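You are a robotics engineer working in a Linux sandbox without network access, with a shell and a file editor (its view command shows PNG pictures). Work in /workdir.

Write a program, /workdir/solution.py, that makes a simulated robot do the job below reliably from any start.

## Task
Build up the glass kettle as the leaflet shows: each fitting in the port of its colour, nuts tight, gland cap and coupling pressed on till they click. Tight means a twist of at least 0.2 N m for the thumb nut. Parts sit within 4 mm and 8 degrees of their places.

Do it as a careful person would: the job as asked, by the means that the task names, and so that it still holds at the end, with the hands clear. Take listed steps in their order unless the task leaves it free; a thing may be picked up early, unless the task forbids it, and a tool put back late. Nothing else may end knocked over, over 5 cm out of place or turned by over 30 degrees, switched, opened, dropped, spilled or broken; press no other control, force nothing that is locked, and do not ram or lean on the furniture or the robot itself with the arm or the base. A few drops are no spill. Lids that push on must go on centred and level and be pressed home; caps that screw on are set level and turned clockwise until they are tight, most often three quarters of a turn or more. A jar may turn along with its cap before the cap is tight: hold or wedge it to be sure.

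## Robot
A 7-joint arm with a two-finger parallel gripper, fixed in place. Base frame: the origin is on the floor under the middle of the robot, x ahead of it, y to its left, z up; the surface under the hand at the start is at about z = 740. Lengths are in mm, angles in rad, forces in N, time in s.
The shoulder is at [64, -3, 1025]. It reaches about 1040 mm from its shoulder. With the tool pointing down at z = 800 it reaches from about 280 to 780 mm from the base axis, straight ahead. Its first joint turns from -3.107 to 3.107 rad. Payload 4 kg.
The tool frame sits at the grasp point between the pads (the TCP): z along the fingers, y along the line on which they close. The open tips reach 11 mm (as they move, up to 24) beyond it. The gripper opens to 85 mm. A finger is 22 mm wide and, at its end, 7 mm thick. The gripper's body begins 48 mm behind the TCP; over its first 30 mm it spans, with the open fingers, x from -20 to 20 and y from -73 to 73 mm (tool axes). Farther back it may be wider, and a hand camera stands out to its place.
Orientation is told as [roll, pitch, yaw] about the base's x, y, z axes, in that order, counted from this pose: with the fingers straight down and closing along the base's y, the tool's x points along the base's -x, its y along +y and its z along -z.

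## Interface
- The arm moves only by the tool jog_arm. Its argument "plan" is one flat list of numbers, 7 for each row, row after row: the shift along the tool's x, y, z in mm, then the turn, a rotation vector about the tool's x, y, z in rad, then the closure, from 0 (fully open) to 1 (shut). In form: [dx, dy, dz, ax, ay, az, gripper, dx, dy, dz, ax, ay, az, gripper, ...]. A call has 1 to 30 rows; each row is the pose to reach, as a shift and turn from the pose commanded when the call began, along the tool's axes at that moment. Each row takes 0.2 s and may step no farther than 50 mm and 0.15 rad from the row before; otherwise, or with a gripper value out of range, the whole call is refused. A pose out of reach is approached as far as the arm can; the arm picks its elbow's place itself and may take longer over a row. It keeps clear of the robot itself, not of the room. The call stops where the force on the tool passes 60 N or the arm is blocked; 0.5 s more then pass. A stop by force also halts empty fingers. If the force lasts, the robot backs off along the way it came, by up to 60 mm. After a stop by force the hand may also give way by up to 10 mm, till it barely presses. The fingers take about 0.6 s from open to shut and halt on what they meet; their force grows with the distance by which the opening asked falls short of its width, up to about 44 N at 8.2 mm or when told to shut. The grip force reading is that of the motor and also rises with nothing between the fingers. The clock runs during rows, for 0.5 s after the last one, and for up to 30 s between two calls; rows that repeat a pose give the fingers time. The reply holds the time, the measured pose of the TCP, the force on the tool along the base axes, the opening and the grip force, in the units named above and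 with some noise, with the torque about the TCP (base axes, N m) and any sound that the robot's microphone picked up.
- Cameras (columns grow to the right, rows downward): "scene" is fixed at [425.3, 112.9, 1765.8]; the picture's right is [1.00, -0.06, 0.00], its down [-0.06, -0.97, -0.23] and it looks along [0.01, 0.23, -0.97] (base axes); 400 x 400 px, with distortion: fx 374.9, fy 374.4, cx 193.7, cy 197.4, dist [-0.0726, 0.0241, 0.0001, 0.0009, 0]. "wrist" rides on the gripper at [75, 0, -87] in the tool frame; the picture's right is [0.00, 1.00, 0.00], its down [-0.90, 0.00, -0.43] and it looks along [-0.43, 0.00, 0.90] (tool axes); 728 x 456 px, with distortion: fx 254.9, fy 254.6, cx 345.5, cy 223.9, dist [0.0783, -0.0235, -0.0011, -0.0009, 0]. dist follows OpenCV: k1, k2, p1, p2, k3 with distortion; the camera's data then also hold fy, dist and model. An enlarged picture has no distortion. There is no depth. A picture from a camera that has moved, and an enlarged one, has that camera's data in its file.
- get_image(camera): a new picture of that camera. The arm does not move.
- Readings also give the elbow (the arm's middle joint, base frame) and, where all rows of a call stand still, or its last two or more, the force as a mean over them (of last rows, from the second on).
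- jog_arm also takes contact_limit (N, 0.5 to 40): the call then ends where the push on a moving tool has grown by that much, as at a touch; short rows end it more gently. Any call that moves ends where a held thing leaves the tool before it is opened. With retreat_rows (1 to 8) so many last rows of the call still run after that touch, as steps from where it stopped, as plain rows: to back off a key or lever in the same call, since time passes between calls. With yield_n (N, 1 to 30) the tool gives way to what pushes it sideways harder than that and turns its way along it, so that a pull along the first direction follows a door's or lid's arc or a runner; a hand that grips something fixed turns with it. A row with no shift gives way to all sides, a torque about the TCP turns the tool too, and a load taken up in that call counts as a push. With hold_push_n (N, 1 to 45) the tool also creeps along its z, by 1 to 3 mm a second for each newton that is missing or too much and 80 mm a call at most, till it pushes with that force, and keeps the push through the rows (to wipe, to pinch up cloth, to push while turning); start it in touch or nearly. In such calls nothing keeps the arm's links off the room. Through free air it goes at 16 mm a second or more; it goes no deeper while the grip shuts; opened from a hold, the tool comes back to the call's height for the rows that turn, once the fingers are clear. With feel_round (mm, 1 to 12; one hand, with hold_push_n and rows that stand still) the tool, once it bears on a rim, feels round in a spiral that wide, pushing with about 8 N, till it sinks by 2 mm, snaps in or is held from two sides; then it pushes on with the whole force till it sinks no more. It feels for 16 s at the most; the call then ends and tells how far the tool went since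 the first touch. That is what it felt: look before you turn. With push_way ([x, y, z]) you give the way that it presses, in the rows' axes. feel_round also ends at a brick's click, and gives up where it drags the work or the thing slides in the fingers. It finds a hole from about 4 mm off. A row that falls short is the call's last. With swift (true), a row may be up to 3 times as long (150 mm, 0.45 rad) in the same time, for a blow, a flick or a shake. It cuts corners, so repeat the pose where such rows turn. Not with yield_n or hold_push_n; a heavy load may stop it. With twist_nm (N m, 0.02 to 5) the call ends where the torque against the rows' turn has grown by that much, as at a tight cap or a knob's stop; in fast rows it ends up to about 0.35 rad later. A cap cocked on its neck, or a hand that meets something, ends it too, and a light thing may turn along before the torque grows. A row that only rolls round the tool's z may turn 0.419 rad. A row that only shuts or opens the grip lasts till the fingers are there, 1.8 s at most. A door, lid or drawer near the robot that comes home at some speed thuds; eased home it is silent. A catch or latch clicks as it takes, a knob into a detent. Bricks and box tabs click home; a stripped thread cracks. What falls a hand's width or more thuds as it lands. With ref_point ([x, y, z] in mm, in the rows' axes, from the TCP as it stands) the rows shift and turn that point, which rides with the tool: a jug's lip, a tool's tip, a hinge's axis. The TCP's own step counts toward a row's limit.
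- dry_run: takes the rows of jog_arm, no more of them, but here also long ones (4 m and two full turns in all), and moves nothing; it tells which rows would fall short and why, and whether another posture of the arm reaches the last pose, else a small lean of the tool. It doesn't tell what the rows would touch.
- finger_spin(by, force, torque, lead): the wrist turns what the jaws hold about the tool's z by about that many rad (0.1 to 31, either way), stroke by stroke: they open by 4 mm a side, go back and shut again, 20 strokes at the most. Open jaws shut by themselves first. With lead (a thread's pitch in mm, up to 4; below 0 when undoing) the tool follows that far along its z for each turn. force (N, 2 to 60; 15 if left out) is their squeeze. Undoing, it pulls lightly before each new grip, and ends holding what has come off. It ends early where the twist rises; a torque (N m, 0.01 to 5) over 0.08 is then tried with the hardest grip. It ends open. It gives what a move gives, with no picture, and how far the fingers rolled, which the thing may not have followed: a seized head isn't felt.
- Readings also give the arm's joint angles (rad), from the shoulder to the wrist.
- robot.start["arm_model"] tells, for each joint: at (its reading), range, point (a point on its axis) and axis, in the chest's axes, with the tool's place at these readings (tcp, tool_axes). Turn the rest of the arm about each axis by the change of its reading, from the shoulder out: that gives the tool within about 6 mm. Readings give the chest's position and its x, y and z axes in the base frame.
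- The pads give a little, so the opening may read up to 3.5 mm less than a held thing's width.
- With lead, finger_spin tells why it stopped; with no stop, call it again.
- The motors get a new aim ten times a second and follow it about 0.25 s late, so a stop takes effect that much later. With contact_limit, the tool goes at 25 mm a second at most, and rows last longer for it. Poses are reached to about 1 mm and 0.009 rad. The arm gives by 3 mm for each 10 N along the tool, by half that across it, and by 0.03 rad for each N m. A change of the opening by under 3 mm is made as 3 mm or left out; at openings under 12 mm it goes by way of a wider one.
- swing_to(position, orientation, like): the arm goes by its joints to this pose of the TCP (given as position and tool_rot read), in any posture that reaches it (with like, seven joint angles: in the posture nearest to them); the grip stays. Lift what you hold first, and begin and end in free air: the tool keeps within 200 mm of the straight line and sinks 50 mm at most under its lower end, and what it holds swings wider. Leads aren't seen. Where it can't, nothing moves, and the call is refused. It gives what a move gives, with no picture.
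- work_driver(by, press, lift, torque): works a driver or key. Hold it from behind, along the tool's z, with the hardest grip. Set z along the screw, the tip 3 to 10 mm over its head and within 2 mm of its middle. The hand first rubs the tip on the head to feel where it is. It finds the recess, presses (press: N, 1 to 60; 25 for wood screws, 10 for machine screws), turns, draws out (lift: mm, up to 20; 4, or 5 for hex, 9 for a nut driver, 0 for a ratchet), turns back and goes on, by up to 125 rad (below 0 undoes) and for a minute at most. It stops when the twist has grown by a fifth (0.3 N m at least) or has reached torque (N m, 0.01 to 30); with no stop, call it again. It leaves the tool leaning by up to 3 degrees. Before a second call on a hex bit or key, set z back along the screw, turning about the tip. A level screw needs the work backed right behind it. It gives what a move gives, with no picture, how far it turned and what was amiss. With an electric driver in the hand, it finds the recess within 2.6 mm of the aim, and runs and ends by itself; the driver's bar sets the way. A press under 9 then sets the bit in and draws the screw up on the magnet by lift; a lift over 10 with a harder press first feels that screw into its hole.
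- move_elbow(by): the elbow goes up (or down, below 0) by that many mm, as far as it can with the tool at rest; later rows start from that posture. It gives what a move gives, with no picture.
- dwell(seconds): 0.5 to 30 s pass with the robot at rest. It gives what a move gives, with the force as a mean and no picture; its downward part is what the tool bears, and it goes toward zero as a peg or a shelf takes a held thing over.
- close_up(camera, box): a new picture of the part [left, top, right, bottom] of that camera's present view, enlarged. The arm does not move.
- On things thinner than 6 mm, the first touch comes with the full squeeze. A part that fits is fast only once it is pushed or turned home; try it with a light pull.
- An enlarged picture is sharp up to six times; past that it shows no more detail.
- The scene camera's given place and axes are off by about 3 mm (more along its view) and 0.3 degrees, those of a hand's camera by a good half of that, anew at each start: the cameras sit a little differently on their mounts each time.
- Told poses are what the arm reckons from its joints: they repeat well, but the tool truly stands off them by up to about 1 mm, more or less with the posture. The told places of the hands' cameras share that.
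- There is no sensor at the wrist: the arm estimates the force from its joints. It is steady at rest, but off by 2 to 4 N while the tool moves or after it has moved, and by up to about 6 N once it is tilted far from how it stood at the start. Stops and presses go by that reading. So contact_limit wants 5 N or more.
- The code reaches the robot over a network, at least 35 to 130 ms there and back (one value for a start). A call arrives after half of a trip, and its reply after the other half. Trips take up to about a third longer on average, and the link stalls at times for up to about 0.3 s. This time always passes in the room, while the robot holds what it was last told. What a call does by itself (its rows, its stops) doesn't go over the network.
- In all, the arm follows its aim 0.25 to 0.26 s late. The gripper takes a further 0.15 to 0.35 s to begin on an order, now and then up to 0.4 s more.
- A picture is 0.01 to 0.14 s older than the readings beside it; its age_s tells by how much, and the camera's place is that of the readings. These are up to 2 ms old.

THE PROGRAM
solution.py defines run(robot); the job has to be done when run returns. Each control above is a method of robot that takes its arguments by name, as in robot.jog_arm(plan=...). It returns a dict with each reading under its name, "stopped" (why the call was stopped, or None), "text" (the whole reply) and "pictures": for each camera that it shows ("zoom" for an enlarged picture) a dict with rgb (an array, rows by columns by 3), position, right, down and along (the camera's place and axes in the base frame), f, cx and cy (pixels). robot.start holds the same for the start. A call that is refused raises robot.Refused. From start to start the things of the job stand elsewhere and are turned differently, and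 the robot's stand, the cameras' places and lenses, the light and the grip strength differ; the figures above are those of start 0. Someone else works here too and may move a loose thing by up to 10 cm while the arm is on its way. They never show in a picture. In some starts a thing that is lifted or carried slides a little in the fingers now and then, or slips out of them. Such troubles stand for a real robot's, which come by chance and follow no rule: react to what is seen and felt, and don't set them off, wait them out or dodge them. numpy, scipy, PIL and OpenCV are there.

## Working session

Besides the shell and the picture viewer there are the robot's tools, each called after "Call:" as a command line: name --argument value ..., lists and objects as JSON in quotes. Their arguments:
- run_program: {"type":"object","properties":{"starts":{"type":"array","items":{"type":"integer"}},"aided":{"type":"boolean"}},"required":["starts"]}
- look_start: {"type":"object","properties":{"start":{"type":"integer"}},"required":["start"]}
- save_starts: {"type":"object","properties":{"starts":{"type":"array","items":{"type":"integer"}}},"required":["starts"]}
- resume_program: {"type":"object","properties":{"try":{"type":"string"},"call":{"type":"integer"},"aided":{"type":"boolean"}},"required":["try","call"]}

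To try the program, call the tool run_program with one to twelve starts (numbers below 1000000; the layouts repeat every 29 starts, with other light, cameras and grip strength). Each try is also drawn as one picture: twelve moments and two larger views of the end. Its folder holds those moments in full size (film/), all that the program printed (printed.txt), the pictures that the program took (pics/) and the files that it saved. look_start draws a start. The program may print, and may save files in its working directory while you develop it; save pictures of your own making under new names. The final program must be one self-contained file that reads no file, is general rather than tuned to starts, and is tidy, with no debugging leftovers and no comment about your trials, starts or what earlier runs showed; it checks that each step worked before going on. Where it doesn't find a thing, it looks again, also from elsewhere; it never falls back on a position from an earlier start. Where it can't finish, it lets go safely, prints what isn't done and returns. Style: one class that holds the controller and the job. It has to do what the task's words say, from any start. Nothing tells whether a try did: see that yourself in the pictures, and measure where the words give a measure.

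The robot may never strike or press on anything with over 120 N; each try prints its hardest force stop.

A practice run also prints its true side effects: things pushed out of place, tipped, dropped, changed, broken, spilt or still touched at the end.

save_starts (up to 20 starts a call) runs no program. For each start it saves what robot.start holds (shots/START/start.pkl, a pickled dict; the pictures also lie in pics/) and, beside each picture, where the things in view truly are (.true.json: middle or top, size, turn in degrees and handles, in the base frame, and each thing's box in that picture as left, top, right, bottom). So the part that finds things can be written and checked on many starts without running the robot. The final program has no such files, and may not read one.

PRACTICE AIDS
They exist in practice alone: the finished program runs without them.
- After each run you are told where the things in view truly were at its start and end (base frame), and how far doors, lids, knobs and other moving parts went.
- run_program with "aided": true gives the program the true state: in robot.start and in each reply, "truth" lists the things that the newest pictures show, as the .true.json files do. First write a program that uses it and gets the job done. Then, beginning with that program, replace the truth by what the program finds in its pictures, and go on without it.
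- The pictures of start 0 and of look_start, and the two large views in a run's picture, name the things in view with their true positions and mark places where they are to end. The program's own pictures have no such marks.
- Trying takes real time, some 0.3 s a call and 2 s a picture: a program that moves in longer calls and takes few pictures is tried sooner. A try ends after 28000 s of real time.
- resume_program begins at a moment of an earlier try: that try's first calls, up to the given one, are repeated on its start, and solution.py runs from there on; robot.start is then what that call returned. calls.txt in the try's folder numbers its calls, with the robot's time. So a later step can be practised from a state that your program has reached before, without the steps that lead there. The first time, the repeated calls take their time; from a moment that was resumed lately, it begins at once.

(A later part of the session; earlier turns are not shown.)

Call:
run_program --starts '[68,69,70,71,72,73,74,75]' --aided true

```text
start 68: the program crashed; ended at 263 s after 223 calls; force stops 0; side effects: none; picture: runs/026_start68/film.png
truly, at the start (base frame, mm): paddle stirrer middle [606.0, 66.0, 764.0], turned 116.0 degrees; seal ring middle [385.0, -250.0, 746.0], turned -172.0 degrees; head plate middle [326.0, 58.0, 762.0], turned 178.0 degrees; stirrer gland middle [462.0, 181.0, 817.0], turned -90.0 degrees; thermometer pocket middle [497.0, 79.0, 749.0], turned 177.0 degrees; stem thermometer middle [670.0, 167.0, 750.0], turned -114.0 degrees; dropping funnel middle [583.0, -234.0, 757.0], turned -98.0 degrees; funnel stopper middle [320.0, -331.0, 779.0], turned -90.0 degrees; coil condenser middle [324.0, -118.0, 803.0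], turned -128.0 degrees; vacuum nozzle middle [440.0, -331.0, 788.0], turned -90.0 degrees; gland cap middle [288.0, -149.0, 747.0], turned 143.0 degrees; stirrer coupling middle [265.0, -88.0, 751.0], turned -139.0 degrees; thumb nut middle [669.0, -127.0, 748.0], turned -59.0 degrees; thumb nut middle [602.0, -367.0, 748.0], turned 74.0 degrees; thumb nut middle [492.0, -367.0, 748.0], turned -107.0 degrees; glass kettle middle [503.0, -75.0, 810.0], turned -90.0 degrees
truly, at the end (base frame, mm): paddle stirrer middle [606.0, 66.0, 764.0], turned 116.0 degrees; seal ring middle [672.0, -68.0, 752.0], turned -96.0 degrees; head plate middle [326.0, 58.0, 762.0], turned 178.0 degrees; stirrer gland middle [462.0, 181.0, 817.0], turned -90.0 degrees; thermometer pocket middle [497.0, 79.0, 749.0], turned 177.0 degrees; stem thermometer middle [671.0, 169.0, 750.0], turned -114.0 degrees; dropping funnel middle [583.0, -234.0, 757.0], turned -98.0 degrees; funnel stopper middle [320.0, -331.0, 779.0], turned -90.0 degrees; coil condenser middle [324.0, -118.0, 803.0], turned -128.0 degrees; vacuum nozzle middle [440.0, -331.0, 788.0], turned -90.0 degrees; gland cap middle [288.0, -149.0, 747.0], turned 143.0 degrees; stirrer coupling middle [265.0, -88.0, 751.0], turned -139.0 degrees; thumb nut middle [669.0, -128.0, 748.0], turned -58.0 degrees; thumb nut middle [602.0, -367.0, 748.0], turned 74.0 degrees; thumb nut middle [492.0, -367.0, 748.0], turned -107.0 degrees; leaflet middle [824.0, -75.0, 873.0], turned -90.0 degrees
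.
Stopped: dev limit. Not fitted: ring, stirrer, plate, nut 1, nut 2, nut 3, gland, cap, coupling, pocket, thermometer, funnel, stopper, condenser, nozzle.
Traceback (most recent call last):
  File "solution.py", line 1866, in build
    self.complete(name)
    ~~~~~~~~~~~~~^^^^^^
  File "solution.py", line 1993, in <lambda>
    KettleBuilder.complete = lambda s, name: None if name in NUTS else _complete(s, name)
                                                                       ~~~~~~~~~^^^^^^^^^
  File "solution.py", line 1931, in g
    t = time.process_time(); held = self.held and dict(self.held); r = f(self, *a, **kw); after(self, r, held, time.process_time() - t, *a, **kw); return r
                                                                       ~^^^^^^^^^^^^^^^^
  File "solution.py", line 1847, in complete
    self.recover()
    ~~~~~~~~~~~~^^
  File "solution.py", line 1931, in g
    t = time.process_time(); held = self.held and dict(self.held); r = f(self, *a, **kw); after(self, r, held, time.process_time() - t, *a, **kw); return r
                                                                                          ~~~~~^^^^^^^^^^^^^^^^^^^^^^^^^^^^^^^^^^^^^^^^^^^^^^^^^^
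  File "solution.py", line 1989, in _limit
    if k.setbacks >= _MAX or len(_TOTAL) >= 2 * _MAX: raise RuntimeError("dev limit")
                                                      ^^^^^^^^^^^^^^^^^^^^^^^^^^^^^^^
RuntimeError: dev limit

During handling of the above exception, another exception occurred:

Traceback (most recent call last):
  File "solution.py", line 2004, in run
    k.build()
    ~~~~~~~^^
  File "solution.py", line 1873, in build
    self.recover()
    ~~~~~~~~~~~~^^
  File "solution.py", line 1931, in g
    t = time.process_time(); held = self.held and dict(self.held); r = f(self, *a, **kw); after(self, r, held, time.process_time() - t, *a, **kw); return r
                                                                                          ~~~~~^^^^^^^^^^^^^^^^^^^^^^^^^^^^^^^^^^^^^^^^^^^^^^^^^^
  File "solution.py", line 1989, in _limit
    if k.setbacks >= _MAX or len(_TOTAL) >= 2 * _MAX: raise RuntimeError("dev limit")
                                                      ^^^^^^^^^^^^^^^^^^^^^^^^^^^^^^^
RuntimeError: dev limit

start 69: the program crashed; ended at 337 s after 348 calls; force stops 0; side effects: kettle seal on the floor; picture: runs/026_start69/film.png
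truly, at the start (base frame, mm): paddle stirrer middle [290.0, 634.0, 755.0], turned -147.0 degrees; seal ring middle [431.0, 231.0, 746.0], turned -43.0 degrees; head plate middle [281.0, 429.0, 762.0], turned 135.0 degrees; stirrer gland middle [269.0, 596.0, 817.0], turned -45.0 degrees; thermometer pocket middle [132.0, 415.0, 747.0], turned 81.0 degrees; stem thermometer middle [537.0, 575.0, 750.0], turned 102.0 degrees; dropping funnel middle [721.0, 213.0, 757.0], turned -59.0 degrees; funnel stopper middle [531.0, 134.0, 779.0], turned -45.0 degrees; coil condenser middle [548.0, 297.0, 755.0], turned 117.0 degrees; vacuum nozzle middle [616.0, 218.0, 788.0], turned -45.0 degrees; gland cap middle [379.0, 710.0, 747.0], turned 136.0 degrees; stirrer coupling middle [348.0, 291.0, 751.0], turned -31.0 degrees; thumb nut middle [408.0, 338.0, 748.0], turned -41.0 degrees; thumb nut middle [380.0, 517.0, 748.0], turned -99.0 degrees; thumb nut middle [440.0, 602.0, 748.0], turned 160.0 degrees; yellow plug middle [597.0, 21.0, 747.0], turned -47.0 degrees
truly, at the end (base frame, mm): paddle stirrer middle [290.0, 634.0, 755.0], turned -147.0 degrees; head plate middle [281.0, 429.0, 762.0], turned 135.0 degrees; stirrer gland middle [269.0, 596.0, 817.0], turned -45.0 degrees; thermometer pocket middle [132.0, 415.0, 747.0], turned 81.0 degrees; stem thermometer middle [537.0, 575.0, 750.0], turned 102.0 degrees; dropping funnel middle [721.0, 213.0, 757.0], turned -59.0 degrees; funnel stopper middle [531.0, 134.0, 779.0], turned -45.0 degrees; coil condenser middle [546.0, 302.0, 754.0], turned 117.0 degrees; vacuum nozzle middle [616.0, 218.0, 788.0], turned -45.0 degrees; gland cap middle [379.0, 710.0, 747.0], turned 136.0 degrees; stirrer coupling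 middle [348.0, 291.0, 751.0], turned -31.0 degrees; thumb nut middle [408.0, 338.0, 748.0], turned -41.0 degrees; thumb nut middle [380.0, 517.0, 748.0], turned -99.0 degrees; thumb nut middle [440.0, 602.0, 748.0], turned 160.0 degrees; green plug middle [724.0, 148.0, 747.0], turned -32.0 degrees; red plug middle [684.0, 125.0, 747.0], turned -48.0 degrees
.
Stopped: dev limit. Not fitted: ring, stirrer, plate, nut 1, nut 2, nut 3, gland, cap, coupling, pocket, thermometer, funnel, stopper, condenser, nozzle.
Traceback (most recent call last):
  File "solution.py", line 1866, in build
    self.complete(name)
    ~~~~~~~~~~~~~^^^^^^
  File "solution.py", line 1993, in <lambda>
    KettleBuilder.complete = lambda s, name: None if name in NUTS else _complete(s, name)
                                                                       ~~~~~~~~~^^^^^^^^^
  File "solution.py", line 1931, in g
    t = time.process_time(); held = self.held and dict(self.held); r = f(self, *a, **kw); after(self, r, held, time.process_time() - t, *a, **kw); return r
                                                                       ~^^^^^^^^^^^^^^^^
  File "solution.py", line 1847, in complete
    self.recover()
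    ~~~~~~~~~~~~^^
  File "solution.py", line 1931, in g
    t = time.process_time(); held = self.held and dict(self.held); r = f(self, *a, **kw); after(self, r, held, time.process_time() - t, *a, **kw); return r
                                                                                          ~~~~~^^^^^^^^^^^^^^^^^^^^^^^^^^^^^^^^^^^^^^^^^^^^^^^^^^
  File "solution.py", line 1989, in _limit
    if k.setbacks >= _MAX or len(_TOTAL) >= 2 * _MAX: raise RuntimeError("dev limit")
                                                      ^^^^^^^^^^^^^^^^^^^^^^^^^^^^^^^
RuntimeError: dev limit

During handling of the above exception, another exception occurred:

Traceback (most recent call last):
  File "solution.py", line 2004, in run
    k.build()
    ~~~~~~~^^
  File "solution.py", line 1873, in build
    self.recover()
    ~~~~~~~~~~~~^^
  File "solution.py", line 1931, in g
    t = time.process_time(); held = self.held and dict(self.held); r = f(self, *a, **kw); after(self, r, held, time.process_time() - t, *a, **kw); return r
                                                                                          ~~~~~^^^^^^^^^^^^^^^^^^^^^^^^^^^^^^^^^^^^^^^^^^^^^^^^^^
  File "solution.py", line 1989, in _limit
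    if k.setbacks >= _MAX or len(_TOTAL) >= 2 * _MAX: raise RuntimeError("dev limit")
                                                      ^^^^^^^^^^^^^^^^^^^^^^^^^^^^^^^
RuntimeError: dev limit

start 70: the program crashed; ended at 349 s after 360 calls; force stops 0; side effects: none; picture: runs/026_start70/film.png
truly, at the start (base frame, mm): paddle stirrer middle [303.0, 541.0, 758.0], turned -79.0 degrees; seal ring middle [425.0, 108.0, 746.0], turned -46.0 degrees; head plate middle [245.0, 323.0, 762.0], turned 135.0 degrees; stirrer gland middle [234.0, 490.0, 817.0], turned -45.0 degrees; thermometer pocket middle [281.0, 199.0, 749.0], turned 119.0 degrees; stem thermometer middle [369.0, 499.0, 750.0], turned 146.0 degrees; dropping funnel middle [320.0, 249.0, 757.0], turned -91.0 degrees; funnel stopper middle [496.0, 28.0, 779.0], turned -45.0 degrees; coil condenser middle [673.0, 266.0, 803.0], turned 136.0 degrees; vacuum nozzle middle [581.0, 112.0, 788.0], turned -45.0 degrees; gland cap middle [323.0, 546.0, 747.0], turned -32.0 degrees; stirrer coupling middle [124.0, 303.0, 751.0], turned 36.0 degrees; thumb nut middle [506.0, 172.0, 748.0], turned -54.0 degrees; thumb nut middle [533.0, 462.0, 748.0], turned -9.0 degrees; thumb nut middle [490.0, 502.0, 748.0], turned -113.0 degrees; collar nut middle [101.0, 592.0, 753.0], turned -45.0 degrees
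truly, at the end (base frame, mm): paddle stirrer middle [303.0, 541.0, 758.0], turned -79.0 degrees; seal ring middle [440.0, 222.0, 791.0], turned 133.0 degrees; head plate middle [245.0, 323.0, 762.0], turned 135.0 degrees; stirrer gland middle [234.0, 490.0, 817.0], turned -45.0 degrees; thermometer pocket middle [281.0, 199.0, 749.0], turned 119.0 degrees; stem thermometer middle [369.0, 499.0, 750.0], turned 146.0 degrees; dropping funnel middle [320.0, 249.0, 757.0], turned -91.0 degrees; funnel stopper middle [496.0, 28.0, 779.0], turned -45.0 degrees; coil condenser middle [673.0, 266.0, 803.0], turned 136.0 degrees; vacuum nozzle middle [581.0, 112.0, 788.0], turned -45.0 degrees; gland cap middle [323.0, 546.0, 747.0], turned -32.0 degrees; stirrer coupling middle [124.0, 303.0, 751.0], turned 36.0 degrees; thumb nut middle [506.0, 172.0, 748.0], turned -54.0 degrees; thumb nut middle [533.0, 462.0, 748.0], turned -9.0 degrees; thumb nut middle [490.0, 502.0, 748.0], turned -113.0 degrees; green plug middle [689.0, 42.0, 747.0], turned -32.0 degrees
.
Stopped: dev limit. Not fitted: ring, stirrer, plate, nut 1, nut 2, nut 3, gland, cap, coupling, pocket, thermometer, funnel, stopper, condenser, nozzle.
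Traceback (most recent call last):
  File "solution.py", line 1866, in build
    self.complete(name)
    ~~~~~~~~~~~~~^^^^^^
  File "solution.py", line 1993, in <lambda>
    KettleBuilder.complete = lambda s, name: None if name in NUTS else _complete(s, name)
                                                                       ~~~~~~~~~^^^^^^^^^
  File "solution.py", line 1931, in g
    t = time.process_time(); held = self.held and dict(self.held); r = f(self, *a, **kw); after(self, r, held, time.process_time() - t, *a, **kw); return r
                                                                       ~^^^^^^^^^^^^^^^^
  File "solution.py", line 1847, in complete
    self.recover()
    ~~~~~~~~~~~~^^
  File "solution.py", line 1931, in g
    t = time.process_time(); held = self.held and dict(self.held); r = f(self, *a, **kw); after(self, r, held, time.process_time() - t, *a, **kw); return r
                                                                                          ~~~~~^^^^^^^^^^^^^^^^^^^^^^^^^^^^^^^^^^^^^^^^^^^^^^^^^^
  File "solution.py", line 1989, in _limit
    if k.setbacks >= _MAX or len(_TOTAL) >= 2 * _MAX: raise RuntimeError("dev limit")
                                                      ^^^^^^^^^^^^^^^^^^^^^^^^^^^^^^^
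RuntimeError: dev limit

During handling of the above exception, another exception occurred:

Traceback (most recent call last):
  File "solution.py", line 2004, in run
    k.build()
    ~~~~~~~^^
  File "solution.py", line 1873, in build
    self.recover()
    ~~~~~~~~~~~~^^
  File "solution.py", line 1931, in g
    t = time.process_time(); held = self.held and dict(self.held); r = f(self, *a, **kw); after(self, r, held, time.process_time() - t, *a, **kw); return r
                                                                                          ~~~~~^^^^^^^^^^^^^^^^^^^^^^^^^^^^^^^^^^^^^^^^^^^^^^^^^^
  File "solution.py", line 1989, in _limit
    if k.setbacks >= _MAX or len(_TOTAL) >= 2 * _MAX: raise RuntimeError("dev limit")
                                                      ^^^^^^^^^^^^^^^^^^^^^^^^^^^^^^^
RuntimeError: dev limit

start 71: the program ran to its end; ended at 358 s after 258 calls; force stops 0; side effects: none; picture: runs/026_start71/film.png
truly, at the start (base frame, mm): paddle stirrer middle [475.0, 463.0, 763.0], turned 145.0 degrees; seal ring middle [503.0, 8.0, 746.0], turned 117.0 degrees; head plate middle [316.0, 252.0, 762.0], turned 135.0 degrees; stirrer gland middle [305.0, 419.0, 817.0], turned -45.0 degrees; thermometer pocket middle [181.0, 292.0, 749.0], turned 1.0 degrees; stem thermometer middle [435.0, 547.0, 750.0], turned 135.0 degrees; dropping funnel middle [674.0, 171.0, 757.0], turned -1.0 degrees; funnel stopper middle [566.0, -43.0, 779.0], turned -45.0 degrees; coil condenser middle [654.0, -51.0, 803.0], turned 38.0 degrees; vacuum nozzle middle [651.0, 42.0, 788.0], turned -45.0 degrees; gland cap middle [590.0, 442.0, 747.0], turned -58.0 degrees; stirrer coupling middle [451.0, 142.0, 751.0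], turned 22.0 degrees; thumb nut middle [366.0, 441.0, 748.0], turned 54.0 degrees; thumb nut middle [686.0, 295.0, 748.0], turned 78.0 degrees; thumb nut middle [346.0, 366.0, 748.0], turned 50.0 degrees; collar nut middle [172.0, 521.0, 753.0], turned -45.0 degrees
truly, at the end (base frame, mm): paddle stirrer middle [475.0, 463.0, 763.0], turned 145.0 degrees; seal ring middle [535.0, 86.0, 746.0], turned -82.0 degrees; head plate middle [316.0, 252.0, 762.0], turned 135.0 degrees; stirrer gland middle [305.0, 419.0, 817.0], turned -45.0 degrees; thermometer pocket middle [181.0, 292.0, 749.0], turned 1.0 degrees; stem thermometer middle [435.0, 547.0, 750.0], turned 135.0 degrees; dropping funnel middle [674.0, 171.0, 757.0], turned -1.0 degrees; funnel stopper middle [566.0, -43.0, 779.0], turned -45.0 degrees; coil condenser middle [654.0, -51.0, 803.0], turned 38.0 degrees; vacuum nozzle middle [651.0, 42.0, 788.0], turned -45.0 degrees; gland cap middle [590.0, 442.0, 747.0], turned -58.0 degrees; stirrer coupling middle [451.0, 142.0, 751.0], turned 22.0 degrees; thumb nut middle [366.0, 441.0, 748.0], turned 54.0 degrees; thumb nut middle [686.0, 295.0, 748.0], turned 78.0 degrees; thumb nut middle [346.0, 366.0, 748.0], turned 50.0 degrees; glass kettle middle [515.0, 267.0, 810.0], turned -45.0 degrees
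Stopped: the ring can't be fitted. Not fitted: ring, stirrer, plate, nut 1, nut 2, nut 3, gland, cap, coupling, pocket, thermometer, funnel, stopper, condenser, nozzle.

start 72: the program crashed; ended at 300 s after 236 calls; force stops 0; side effects: none; picture: runs/026_start72/film.png
truly, at the start (base frame, mm): paddle stirrer middle [403.0, 506.0, 755.0], turned -67.0 degrees; seal ring middle [755.0, 253.0, 746.0], turned -162.0 degrees; head plate middle [333.0, 293.0, 762.0], turned 136.0 degrees; stirrer gland middle [340.0, 455.0, 817.0], turned -45.0 degrees; thermometer pocket middle [385.0, 160.0, 749.0], turned -125.0 degrees; stem thermometer middle [455.0, 461.0, 750.0], turned -37.0 degrees; dropping funnel middle [508.0, 142.0, 757.0], turned 90.0 degrees; funnel stopper middle [602.0, -8.0, 779.0], turned -45.0 degrees; coil condenser middle [621.0, 410.0, 803.0], turned -108.0 degrees; vacuum nozzle middle [687.0, 77.0, 788.0], turned -45.0 degrees; gland cap middle [676.0, 363.0, 747.0], turned -84.0 degrees; stirrer coupling middle [645.0, 157.0, 751.0], turned -146.0 degrees; thumb nut middle [567.0, 44.0, 748.0], turned 47.0 degrees; thumb nut middle [776.0, 92.0, 748.0], turned -5.0 degrees; thumb nut middle [579.0, 441.0, 748.0], turned 171.0 degrees; collar nut middle [207.0, 556.0, 753.0], turned -45.0 degrees
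truly, at the end (base frame, mm): paddle stirrer middle [403.0, 506.0, 755.0], turned -67.0 degrees; seal ring middle [448.0, 97.0, 749.0], turned 116.0 degrees; head plate middle [333.0, 293.0, 762.0], turned 136.0 degrees; stirrer gland middle [340.0, 455.0, 817.0], turned -45.0 degrees; thermometer pocket middle [386.0, 163.0, 749.0], turned -125.0 degrees; stem thermometer middle [455.0, 461.0, 750.0], turned -37.0 degrees; dropping funnel middle [511.0, 155.0, 757.0], turned 45.0 degrees; coil condenser middle [621.0, 410.0, 803.0], turned -108.0 degrees; vacuum nozzle middle [687.0, 77.0, 788.0], turned -45.0 degrees; gland cap middle [676.0, 363.0, 747.0], turned -84.0 degrees; stirrer coupling middle [645.0, 157.0, 751.0], turned -146.0 degrees; thumb nut middle [569.0, 45.0, 748.0], turned 48.0 degrees; thumb nut middle [776.0, 92.0, 748.0], turned -5.0 degrees; thumb nut middle [579.0, 441.0, 748.0], turned 171.0 degrees; glass kettle middle [550.0, 303.0, 810.0], turned -45.0 degrees; red plug middle [755.0, -17.0, 747.0], turned -48.0 degrees
.
Stopped: dev limit. Not fitted: ring, stirrer, plate, nut 1, nut 2, nut 3, gland, cap, coupling, pocket, thermometer, funnel, stopper, condenser, nozzle.
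Traceback (most recent call last):
  File "solution.py", line 1866, in build
    self.complete(name)
    ~~~~~~~~~~~~~^^^^^^
  File "solution.py", line 1993, in <lambda>
    KettleBuilder.complete = lambda s, name: None if name in NUTS else _complete(s, name)
                                                                       ~~~~~~~~~^^^^^^^^^
  File "solution.py", line 1931, in g
    t = time.process_time(); held = self.held and dict(self.held); r = f(self, *a, **kw); after(self, r, held, time.process_time() - t, *a, **kw); return r
                                                                       ~^^^^^^^^^^^^^^^^
  File "solution.py", line 1847, in complete
    self.recover()
    ~~~~~~~~~~~~^^
  File "solution.py", line 1931, in g
    t = time.process_time(); held = self.held and dict(self.held); r = f(self, *a, **kw); after(self, r, held, time.process_time() - t, *a, **kw); return r
                                                                                          ~~~~~^^^^^^^^^^^^^^^^^^^^^^^^^^^^^^^^^^^^^^^^^^^^^^^^^^
  File "solution.py", line 1989, in _limit
    if k.setbacks >= _MAX or len(_TOTAL) >= 2 * _MAX: raise RuntimeError("dev limit")
                                                      ^^^^^^^^^^^^^^^^^^^^^^^^^^^^^^^
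RuntimeError: dev limit

During handling of the above exception, another exception occurred:

Traceback (most recent call last):
  File "solution.py", line 2004, in run
    k.build()
    ~~~~~~~^^
  File "solution.py", line 1873, in build
    self.recover()
    ~~~~~~~~~~~~^^
  File "solution.py", line 1931, in g
    t = time.process_time(); held = self.held and dict(self.held); r = f(self, *a, **kw); after(self, r, held, time.process_time() - t, *a, **kw); return r
                                                                                          ~~~~~^^^^^^^^^^^^^^^^^^^^^^^^^^^^^^^^^^^^^^^^^^^^^^^^^^
  File "solution.py", line 1989, in _limit
    if k.setbacks >= _MAX or len(_TOTAL) >= 2 * _MAX: raise RuntimeError("dev limit")
                                                      ^^^^^^^^^^^^^^^^^^^^^^^^^^^^^^^
RuntimeError: dev limit

start 73: the program crashed; ended at 382 s after 371 calls; force stops 0; side effects: none; picture: runs/026_start73/film.png
truly, at the start (base frame, mm): paddle stirrer middle [451.0, 454.0, 755.0], turned -81.0 degrees; seal ring middle [515.0, 90.0, 746.0], turned -136.0 degrees; head plate middle [384.0, 229.0, 762.0], turned 136.0 degrees; stirrer gland middle [375.0, 419.0, 817.0], turned -45.0 degrees; thermometer pocket middle [456.0, 331.0, 749.0], turned 178.0 degrees; stem thermometer middle [412.0, 387.0, 750.0], turned 134.0 degrees; dropping funnel middle [646.0, -116.0, 757.0], turned -61.0 degrees; funnel stopper middle [637.0, -43.0, 779.0], turned -45.0 degrees; coil condenser middle [664.0, 57.0, 803.0], turned -116.0 degrees; vacuum nozzle middle [722.0, 42.0, 788.0], turned -45.0 degrees; gland cap middle [533.0, 553.0, 747.0], turned 14.0 degrees; stirrer coupling middle [675.0, 176.0, 751.0],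 turned 116.0 degrees; thumb nut middle [718.0, 159.0, 748.0], turned -134.0 degrees; thumb nut middle [873.0, 81.0, 748.0], turned 81.0 degrees; thumb nut middle [522.0, 391.0, 748.0], turned 12.0 degrees; yellow plug middle [703.0, -156.0, 747.0], turned -47.0 degrees
truly, at the end (base frame, mm): paddle stirrer middle [451.0, 454.0, 755.0], turned -81.0 degrees; seal ring middle [608.0, 146.0, 781.0], turned 48.0 degrees; head plate middle [384.0, 229.0, 762.0], turned 136.0 degrees; stirrer gland middle [375.0, 419.0, 817.0], turned -45.0 degrees; thermometer pocket middle [456.0, 331.0, 749.0], turned 178.0 degrees; stem thermometer middle [412.0, 387.0, 750.0], turned 134.0 degrees; dropping funnel middle [646.0, -116.0, 757.0], turned -61.0 degrees; funnel stopper middle [637.0, -43.0, 779.0], turned -45.0 degrees; coil condenser middle [664.0, 57.0, 803.0], turned -116.0 degrees; vacuum nozzle middle [722.0, 42.0, 788.0], turned -45.0 degrees; gland cap middle [533.0, 553.0, 747.0], turned 14.0 degrees; stirrer coupling middle [675.0, 176.0, 751.0], turned 116.0 degrees; thumb nut middle [718.0, 159.0, 748.0], turned -134.0 degrees; thumb nut middle [873.0, 81.0, 748.0], turned 81.0 degrees; thumb nut middle [522.0, 391.0, 748.0], turned 12.0 degrees; green plug middle [830.0, -29.0, 747.0], turned -32.0 degrees
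.
Stopped: dev limit. Not fitted: ring, stirrer, plate, nut 1, nut 2, nut 3, gland, cap, coupling, pocket, thermometer, funnel, stopper, condenser, nozzle.
Traceback (most recent call last):
  File "solution.py", line 1866, in build
    self.complete(name)
    ~~~~~~~~~~~~~^^^^^^
  File "solution.py", line 1993, in <lambda>
    KettleBuilder.complete = lambda s, name: None if name in NUTS else _complete(s, name)
                                                                       ~~~~~~~~~^^^^^^^^^
  File "solution.py", line 1931, in g
    t = time.process_time(); held = self.held and dict(self.held); r = f(self, *a, **kw); after(self, r, held, time.process_time() - t, *a, **kw); return r
                                                                       ~^^^^^^^^^^^^^^^^
  File "solution.py", line 1847, in complete
    self.recover()
    ~~~~~~~~~~~~^^
  File "solution.py", line 1931, in g
    t = time.process_time(); held = self.held and dict(self.held); r = f(self, *a, **kw); after(self, r, held, time.process_time() - t, *a, **kw); return r
                                                                                          ~~~~~^^^^^^^^^^^^^^^^^^^^^^^^^^^^^^^^^^^^^^^^^^^^^^^^^^
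  File "solution.py", line 1989, in _limit
    if k.setbacks >= _MAX or len(_TOTAL) >= 2 * _MAX: raise RuntimeError("dev limit")
                                                      ^^^^^^^^^^^^^^^^^^^^^^^^^^^^^^^
RuntimeError: dev limit

During handling of the above exception, another exception occurred:

Traceback (most recent call last):
  File "solution.py", line 2004, in run
    k.build()
    ~~~~~~~^^
  File "solution.py", line 1873, in build
    self.recover()
    ~~~~~~~~~~~~^^
  File "solution.py", line 1931, in g
    t = time.process_time(); held = self.held and dict(self.held); r = f(self, *a, **kw); after(self, r, held, time.process_time() - t, *a, **kw); return r
                                                                                          ~~~~~^^^^^^^^^^^^^^^^^^^^^^^^^^^^^^^^^^^^^^^^^^^^^^^^^^
  File "solution.py", line 1989, in _limit
    if k.setbacks >= _MAX or len(_TOTAL) >= 2 * _MAX: raise RuntimeError("dev limit")
                                                      ^^^^^^^^^^^^^^^^^^^^^^^^^^^^^^^
RuntimeError: dev limit

start 74: the program crashed; ended at 196 s after 177 calls; force stops 0; side effects: none; picture: runs/026_start74/film.png
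truly, at the start (base frame, mm): paddle stirrer middle [406.0, 542.0, 755.0], turned 73.0 degrees; seal ring middle [401.0, 128.0, 746.0], turned -37.0 degrees; head plate middle [245.0, 323.0, 762.0], turned 135.0 degrees; stirrer gland middle [234.0, 490.0, 817.0], turned -45.0 degrees; thermometer pocket middle [371.0, 582.0, 749.0], turned 59.0 degrees; stem thermometer middle [322.0, 451.0, 750.0], turned -30.0 degrees; dropping funnel middle [336.0, 205.0, 760.0], turned -45.0 degrees; funnel stopper middle [496.0, 28.0, 779.0], turned -45.0 degrees; coil condenser middle [636.0, 96.0, 803.0], turned 173.0 degrees; vacuum nozzle middle [581.0, 112.0, 788.0], turned -45.0 degrees; gland cap middle [366.0, 247.0, 747.0], turned -173.0 degrees; thumb nut middle [608.0, 281.0, 748.0], turned 18.0 degrees; thumb nut middle [556.0, 219.0, 748.0], turned 143.0 degrees; thumb nut middle [552.0, 424.0, 748.0], turned -81.0 degrees; glass kettle middle [444.0, 338.0, 810.0], turned -45.0 degrees; leaflet middle [698.0, 515.0, 873.0], turned -44.0 degrees
truly, at the end (base frame, mm): paddle stirrer middle [406.0, 542.0, 755.0], turned 73.0 degrees; seal ring middle [483.0, 174.0, 746.0], turned 151.0 degrees; head plate middle [245.0, 323.0, 762.0], turned 135.0 degrees; stirrer gland middle [234.0, 490.0, 817.0], turned -45.0 degrees; thermometer pocket middle [371.0, 582.0, 749.0], turned 59.0 degrees; stem thermometer middle [322.0, 451.0, 750.0], turned -30.0 degrees; dropping funnel middle [336.0, 205.0, 760.0], turned -45.0 degrees; funnel stopper middle [496.0, 28.0, 779.0], turned -45.0 degrees; coil condenser middle [636.0, 96.0, 803.0], turned 173.0 degrees; vacuum nozzle middle [581.0, 112.0, 788.0], turned -45.0 degrees; gland cap middle [366.0, 247.0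, 747.0], turned -173.0 degrees; stirrer coupling middle [221.0, 202.0, 751.0], turned -82.0 degrees; thumb nut middle [608.0, 281.0, 748.0], turned 18.0 degrees; thumb nut middle [556.0, 219.0, 748.0], turned 143.0 degrees; thumb nut middle [552.0, 424.0, 748.0], turned -81.0 degrees; glass kettle middle [444.0, 338.0, 810.0], turned -45.0 degrees
.
Stopped: dev limit. Not fitted: ring, stirrer, plate, nut 1, nut 2, nut 3, gland, cap, coupling, pocket, thermometer, funnel, stopper, condenser, nozzle.
Traceback (most recent call last):
  File "solution.py", line 1866, in build
    self.complete(name)
    ~~~~~~~~~~~~~^^^^^^
  File "solution.py", line 1993, in <lambda>
    KettleBuilder.complete = lambda s, name: None if name in NUTS else _complete(s, name)
                                                                       ~~~~~~~~~^^^^^^^^^
  File "solution.py", line 1931, in g
    t = time.process_time(); held = self.held and dict(self.held); r = f(self, *a, **kw); after(self, r, held, time.process_time() - t, *a, **kw); return r
                                                                       ~^^^^^^^^^^^^^^^^
  File "solution.py", line 1847, in complete
    self.recover()
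    ~~~~~~~~~~~~^^
  File "solution.py", line 1931, in g
    t = time.process_time(); held = self.held and dict(self.held); r = f(self, *a, **kw); after(self, r, held, time.process_time() - t, *a, **kw); return r
                                                                                          ~~~~~^^^^^^^^^^^^^^^^^^^^^^^^^^^^^^^^^^^^^^^^^^^^^^^^^^
  File "solution.py", line 1989, in _limit
    if k.setbacks >= _MAX or len(_TOTAL) >= 2 * _MAX: raise RuntimeError("dev limit")
                                                      ^^^^^^^^^^^^^^^^^^^^^^^^^^^^^^^
RuntimeError: dev limit

During handling of the above exception, another exception occurred:

Traceback (most recent call last):
  File "solution.py", line 2004, in run
    k.build()
    ~~~~~~~^^
  File "solution.py", line 1873, in build
    self.recover()
    ~~~~~~~~~~~~^^
  File "solution.py", line 1931, in g
    t = time.process_time(); held = self.held and dict(self.held); r = f(self, *a, **kw); after(self, r, held, time.process_time() - t, *a, **kw); return r
                                                                                          ~~~~~^^^^^^^^^^^^^^^^^^^^^^^^^^^^^^^^^^^^^^^^^^^^^^^^^^
  File "solution.py", line 1989, in _limit
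    if k.setbacks >= _MAX or len(_TOTAL) >= 2 * _MAX: raise RuntimeError("dev limit")
                                                      ^^^^^^^^^^^^^^^^^^^^^^^^^^^^^^^
RuntimeError: dev limit

start 75: the program crashed; ended at 199 s after 185 calls; force stops 0; side effects: none; picture: runs/026_start75/film.png
truly, at the start (base frame, mm): paddle stirrer middle [253.0, 554.0, 755.0], turned -135.0 degrees; seal ring middle [378.0, 153.0, 746.0], turned 125.0 degrees; head plate middle [188.0, 315.0, 762.0], turned 109.0 degrees; stirrer gland middle [199.0, 525.0, 817.0], turned -45.0 degrees; thermometer pocket middle [259.0, 450.0, 749.0], turned -81.0 degrees; stem thermometer middle [409.0, 686.0, 750.0], turned -136.0 degrees; dropping funnel middle [687.0, 240.0, 757.0], turned -34.0 degrees; funnel stopper middle [460.0, 63.0, 779.0], turned -45.0 degrees; coil condenser middle [404.0, 155.0, 768.0], turned -51.0 degrees; vacuum nozzle middle [545.0, 148.0, 788.0], turned -45.0 degrees; gland cap middle [557.0, 328.0, 747.0], turned -31.0 degrees; stirrer coupling middle [480.0, 11.0, 751.0], turned 23.0 degrees; thumb nut middle [517.0, 296.0, 748.0], turned 120.0 degrees; thumb nut middle [596.0, 280.0, 748.0], turned -179.0 degrees; thumb nut middle [540.0, 470.0, 748.0], turned 148.0 degrees; glass kettle middle [409.0, 373.0, 810.0], turned -45.0 degrees
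truly, at the end (base frame, mm): paddle stirrer middle [253.0, 554.0, 755.0], turned -135.0 degrees; seal ring middle [378.0, 153.0, 746.0], turned 125.0 degrees; head plate middle [188.0, 315.0, 762.0], turned 109.0 degrees; stirrer gland middle [199.0, 525.0, 817.0], turned -45.0 degrees; thermometer pocket middle [259.0, 450.0, 749.0], turned -81.0 degrees; stem thermometer middle [409.0, 686.0, 750.0], turned -136.0 degrees; dropping funnel middle [687.0, 240.0, 757.0], turned -34.0 degrees; funnel stopper middle [460.0, 63.0, 779.0], turned -45.0 degrees; coil condenser middle [503.0, 215.0, 758.0], turned -66.0 degrees; vacuum nozzle middle [545.0, 148.0, 788.0], turned -45.0 degrees; gland cap middle [557.0, 328.0, 747.0], turned -31.0 degrees; stirrer coupling middle [480.0, 11.0, 751.0], turned 23.0 degrees; thumb nut middle [517.0, 296.0, 748.0], turned 120.0 degrees; thumb nut middle [596.0, 280.0, 748.0], turned -179.0 degrees; thumb nut middle [540.0, 470.0, 748.0], turned 148.0 degrees; glass kettle middle [409.0, 373.0, 810.0], turned -45.0 degrees
.
Stopped: dev limit. Not fitted: ring, stirrer, plate, nut 1, nut 2, nut 3, gland, cap, coupling, pocket, thermometer, funnel, stopper, condenser, nozzle.
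Traceback (most recent call last):
  File "solution.py", line 1866, in build
    self.complete(name)
    ~~~~~~~~~~~~~^^^^^^
  File "solution.py", line 1993, in <lambda>
    KettleBuilder.complete = lambda s, name: None if name in NUTS else _complete(s, name)
                                                                       ~~~~~~~~~^^^^^^^^^
  File "solution.py", line 1931, in g
    t = time.process_time(); held = self.held and dict(self.held); r = f(self, *a, **kw); after(self, r, held, time.process_time() - t, *a, **kw); return r
                                                                       ~^^^^^^^^^^^^^^^^
  File "solution.py", line 1847, in complete
    self.recover()
    ~~~~~~~~~~~~^^
  File "solution.py", line 1931, in g
    t = time.process_time(); held = self.held and dict(self.held); r = f(self, *a, **kw); after(self, r, held, time.process_time() - t, *a, **kw); return r
                                                                                          ~~~~~^^^^^^^^^^^^^^^^^^^^^^^^^^^^^^^^^^^^^^^^^^^^^^^^^^
  File "solution.py", line 1989, in _limit
    if k.setbacks >= _MAX or len(_TOTAL) >= 2 * _MAX: raise RuntimeError("dev limit")
                                                      ^^^^^^^^^^^^^^^^^^^^^^^^^^^^^^^
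RuntimeError: dev limit

During handling of the above exception, another exception occurred:

Traceback (most recent call last):
  File "solution.py", line 2004, in run
    k.build()
    ~~~~~~~^^
  File "solution.py", line 1873, in build
    self.recover()
    ~~~~~~~~~~~~^^
  File "solution.py", line 1931, in g
    t = time.process_time(); held = self.held and dict(self.held); r = f(self, *a, **kw); after(self, r, held, time.process_time() - t, *a, **kw); return r
                                                                                          ~~~~~^^^^^^^^^^^^^^^^^^^^^^^^^^^^^^^^^^^^^^^^^^^^^^^^^^
  File "solution.py", line 1989, in _limit
    if k.setbacks >= _MAX or len(_TOTAL) >= 2 * _MAX: raise RuntimeError("dev limit")
                                                      ^^^^^^^^^^^^^^^^^^^^^^^^^^^^^^^
RuntimeError: dev limit
```

```bash
cd /workdir
W=190 ./L 026_start74 | sed -n '/SURVEY/,$p' | head -48
```

```text
SURVEY cpu 70 19870 466
== state 103 survey
PLAN ring None cpu 0.1
PLAN ring cost 1.15 on [50.23 13.46 27.95] lean nan pickz -1.00 open 38 rel 38 short 0 cpu 0.1
  #104 t114 j 1  p [684.4,197.9,1082.9] [-0.072,0.159,-2.754] f [0.2,0.5,-2.3] tz -0.04 w 38.4 0.2 q3 0.2  
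  #105 t120 swing 0  p [519.7,159.3,908.6] [-0.007,-0.004,1.838] f [-0.8,0.7,0.4] tz 0.22 w 38.4 0.1 q3 0.0  
  #106 t121 j 2  p [518.2,158.3,872.8] [0.0,-0.009,1.829] f [-1.2,-0.7,-1.1] tz 0.02 w 38.4 0.1 q3 0.0  
  #108 t122 j 5  p [451.0,141.5,833.9] [0.002,-0.002,1.829] f [-0.2,0.8,-0.3] tz 0.18 w 38.4 0.0 q3 0.0  
MEASURE 109 ring d [-0.75 -0.53 -0.89] tilt 0.9 rel [ 116.01 -181.3    -0.67] tiltabs 0.5 support 0.84 ERR [-0.5 -0.8 -0.7] 0
JUDGE ring [107,109] [401. 127. 746.] tilt 0 merit 0.97
  #110 t124 j 1  p [450.9,141.4,807.2] [0.0,0.011,1.831] f [0.8,-0.5,-1.9] tz -0.09 w 38.4 0.1 q3 0.0  
  #111 t126 j 7 {'contact_limit': 7.0} p [451.2,140.6,775.1] [0.0,0.009,1.831] f [1.3,-0.7,-1.9] tz 0.08 w 38.4 0.0 q3 0.0  
  #112 t127 j 4 {'contact_limit': 7.0} p [450.8,140.3,767.6] [0.005,0.003,1.839] f [1.3,0.8,-1.5] tz 0.24 w 38.4 0.1 q3 0.0  
  #113 t128 j 1  p [450.7,140.3,767.5] [0.005,0.003,1.839] f [1.2,0.6,-1.4] tz 0.2 w 17.1 42.7 q3 0.0  
  #114 t130 j 5  p [450.5,140.5,808.5] [0.004,0.003,1.839] f [0.1,0.4,-0.9] tz -0.08 w 17.1 42.2 q3 0.0  
  #115 t131 j 3  p [450.3,140.3,912.5] [0.004,0.003,1.838] f [0.5,1.5,-1.3] tz 0.04 w 17.1 42.2 q3 0.0  
  #116 t141 swing 0  p [434.5,155.1,913.7] [0.0,-0.007,-1.182] f [-1.4,-0.9,-0.8] tz 0.04 w 17.1 42.0 q3 0.0  
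  #117 t143 j 4  p [434.4,154.4,812.5] [-0.002,-0.002,-1.173] f [-0.1,0.4,-1.4] tz 0.16 w 17.1 41.6 q3 -0.0  
  #118 t145 j 8 {'contact_limit': 7.0} p [435.1,155.5,776.4] [0.002,-0.007,-1.18] f [0.4,-0.6,-1.1] tz 0.22 w 17.1 42.2 q3 0.0  
  #119 t146 j 5 {'contact_limit': 7.0} p [435.0,154.8,767.6] [0.004,-0.003,-1.18] f [-0.9,-1.2,1.2] tz 0.28 w 17.1 42.3 q3 0.0  
  #120 t148 j 1  p [434.7,154.8,766.2] [0.0,-0.007,-1.18] f [-0.1,-0.9,-1.4] tz 0.31 w 38.0 0.0 q3 0.0  
  #121 t149 j 4  p [434.6,154.8,802.2] [0.002,-0.007,-1.18] f [0.7,-0.3,-1.3] tz -0.05 w 38.0 0.0 q3 0.0  
PLAN ring None cpu 0.1
PLAN ring None cpu 0.0
PLAN ring None cpu 0.0
PLAN ring None cpu 0.0
PLAN ring None cpu 0.0
PLAN ring None cpu 0.1
PLAN ring None cpu 0.1
PLAN ring None cpu 0.1
!! Trying again: there is no way to take the ring.
  #122 t151 j 1  p [434.5,154.8,801.7] [0.0,-0.007,-1.18] f [1.1,-0.1,-1.5] tz -0.05 w 46.0 0.0 q3 0.0  
  #123 t153 j 1 {'contact_limit': 15.0} p [434.2,155.6,841.6] [0.0,-0.007,-1.18] f [0.7,1.0,-1.2] tz -0.12 w 46.0 0.0 q3 0.0  
  #124 t154 j 1  p [434.4,155.6,841.5] [0.0,-0.007,-1.18] f [0.7,1.0,-1.3] tz -0.11 w 46.0 0.2 q3 0.0  
  #125 t156 swing 0  p [483.2,207.0,1054.6] [0.002,-0.028,-1.567] f [-0.4,1.0,-1.0] tz -0.13 w 46.0 0.1 q3 0.0  
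  #126 t157 j 2  p [483.1,207.1,1053.5] [0.005,-0.019,-1.576] f [0.3,0.9,-0.9] tz -0.16 w 46.0 0.1 q3 0.0  
  #131 t158 j 1  p [483.0,207.2,1053.5] [0.005,-0.019,-1.576] f [0.0,0.8,-0.5] tz -0.16 w 46.0 0.0 q3 0.0  
  #132 t160 swing 0  p [423.4,103.6,1063.4] [0.25,-0.099,-1.204] f [1.4,2.5,-0.4] tz 0.12 w 46.0 0.2 q3 -0.0  
  #133 t162 j 2  p [423.2,103.6,1063.4] [0.255,-0.106,-1.202] f [1.4,1.9,-1.1] tz 0.04 w 46.0 0.1 q3 -0.0  
  #138 t165 j 11  p [454.2,19.5,1037.1] [-0.115,0.241,-1.995] f [0.0,0.4,-0.3] tz 0.13 w 46.0 0.0 q3 0.2  
  #143 t166 j 1  p [454.2,19.6,1037.3] [-0.113,0.241,-1.993] f [0.0,0.4,-0.5] tz 0.13 w 46.0 0.0 q3 0.2  
  #144 t168 swing 0  p [547.9,127.0,1044.8] [-0.255,0.138,-2.0] f [-0.2,0.0,0.6] tz -0.02 w 46.0 0.1 q3 0.0  
  #145 t169 j 2  p [547.1,125.7,1046.7] [-0.245,0.138,-2.0] f [1.9,0.5,0.4] tz 0.17 w 46.0 0.1 q3 0.0  
IDENT cpu 1 {'plate': ([255,332,761],0),'coupling': ([221,201,752],0),'stopper': ([497,29,780],0),'nozzle': ([582,112,789],0),'funnel': ([337,204,762],94),'stirrer': ([407,544,758],96),'nut 
PLAN ring None cpu 0.1
PLAN ring None cpu 0.0
PLAN ring None cpu 0.0
PLAN ring None cpu 0.0
```

```bash
cd /workdir && for s in 68 69 70 71 72 73 75; do echo "-- $s"; grep -E "^!!|^PLAN|^HELD" runs/026_start$s/log.txt | sed -E 's/ +/ /g' | cut -c1-130 | head -5; done
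```

```text
-- 68
PLAN ring None cpu 0.1
PLAN ring cost 2.16 on [52. -0. 27.95] lean 0 pickz -1.00 open 38 rel 38 short 0 cpu 0.1
!! Trying again: the fingers missed the ring.
PLAN ring None cpu 0.1
PLAN ring cost 2.39 on [ 45.03 -26. 27.95] lean 0 pickz -1.00 open 38 rel 38 short 0 cpu 0.1
-- 69
PLAN ring None cpu 0.1
PLAN ring cost 1.99 on [52. -0. 27.95] lean 0 pickz -1.00 open 38 rel 38 short 0 cpu 0.1
PLAN ring None cpu 1.0
PLAN ring cost 1.60 on [51.96 -5.47 15.51] lean 45 pickz -0.88 open 38 rel 38 short 0 cpu 0.0
!! Trying again: the ring isn't where it was.
-- 70
PLAN ring None cpu 0.1
PLAN ring None cpu 0.0
PLAN ring None cpu 0.0
PLAN ring None cpu 0.0
PLAN ring cost 2.12 on [45.03 26. 27.95] lean 0 pickz -1.00 open 38 rel 38 short 0 cpu 0.1
-- 71
PLAN ring None cpu 0.1
PLAN ring cost 1.03 on [26. 45.03 27.95] lean 0 pickz -1.00 open 38 rel 38 short 0 cpu 0.0
PLAN ring None cpu 0.1
PLAN ring cost 1.03 on [26. 45.03 27.95] lean 0 pickz -1.00 open 38 rel 38 short 0 cpu 0.0
PLAN ring None cpu 0.1
-- 72
PLAN ring None cpu 0.1
PLAN ring cost 1.77 on [-36.77 -36.77 27.95] lean 0 pickz -1.00 open 38 rel 38 short 0 cpu 0.1
PLAN ring None cpu 1.1
PLAN ring cost 2.03 on [33.29 40.26 15.51] lean 45 pickz -0.88 open 38 rel 38 short 0 cpu 0.2
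!! Trying again: the ring isn't where it was.
-- 73
PLAN ring None cpu 0.1
PLAN ring cost 1.00 on [-26. -45.03 27.95] lean 0 pickz -1.00 open 38 rel 38 short 0 cpu 0.0
PLAN ring None cpu 0.1
PLAN ring cost 1.29 on [ 50.23 -13.46 27.95] lean 0 pickz -1.00 open 38 rel 38 short 0 cpu 0.1
PLAN ring None cpu 1.1
-- 75
PLAN condenser cost 1.49 on [-11.6 7.24 125.38] lean 75 pickz -0.99 open 46 rel 46 short 0 cpu 0.9
PLAN ring None cpu 0.1
PLAN ring None cpu 0.0
PLAN ring None cpu 0.0
PLAN ring None cpu 0.0
```

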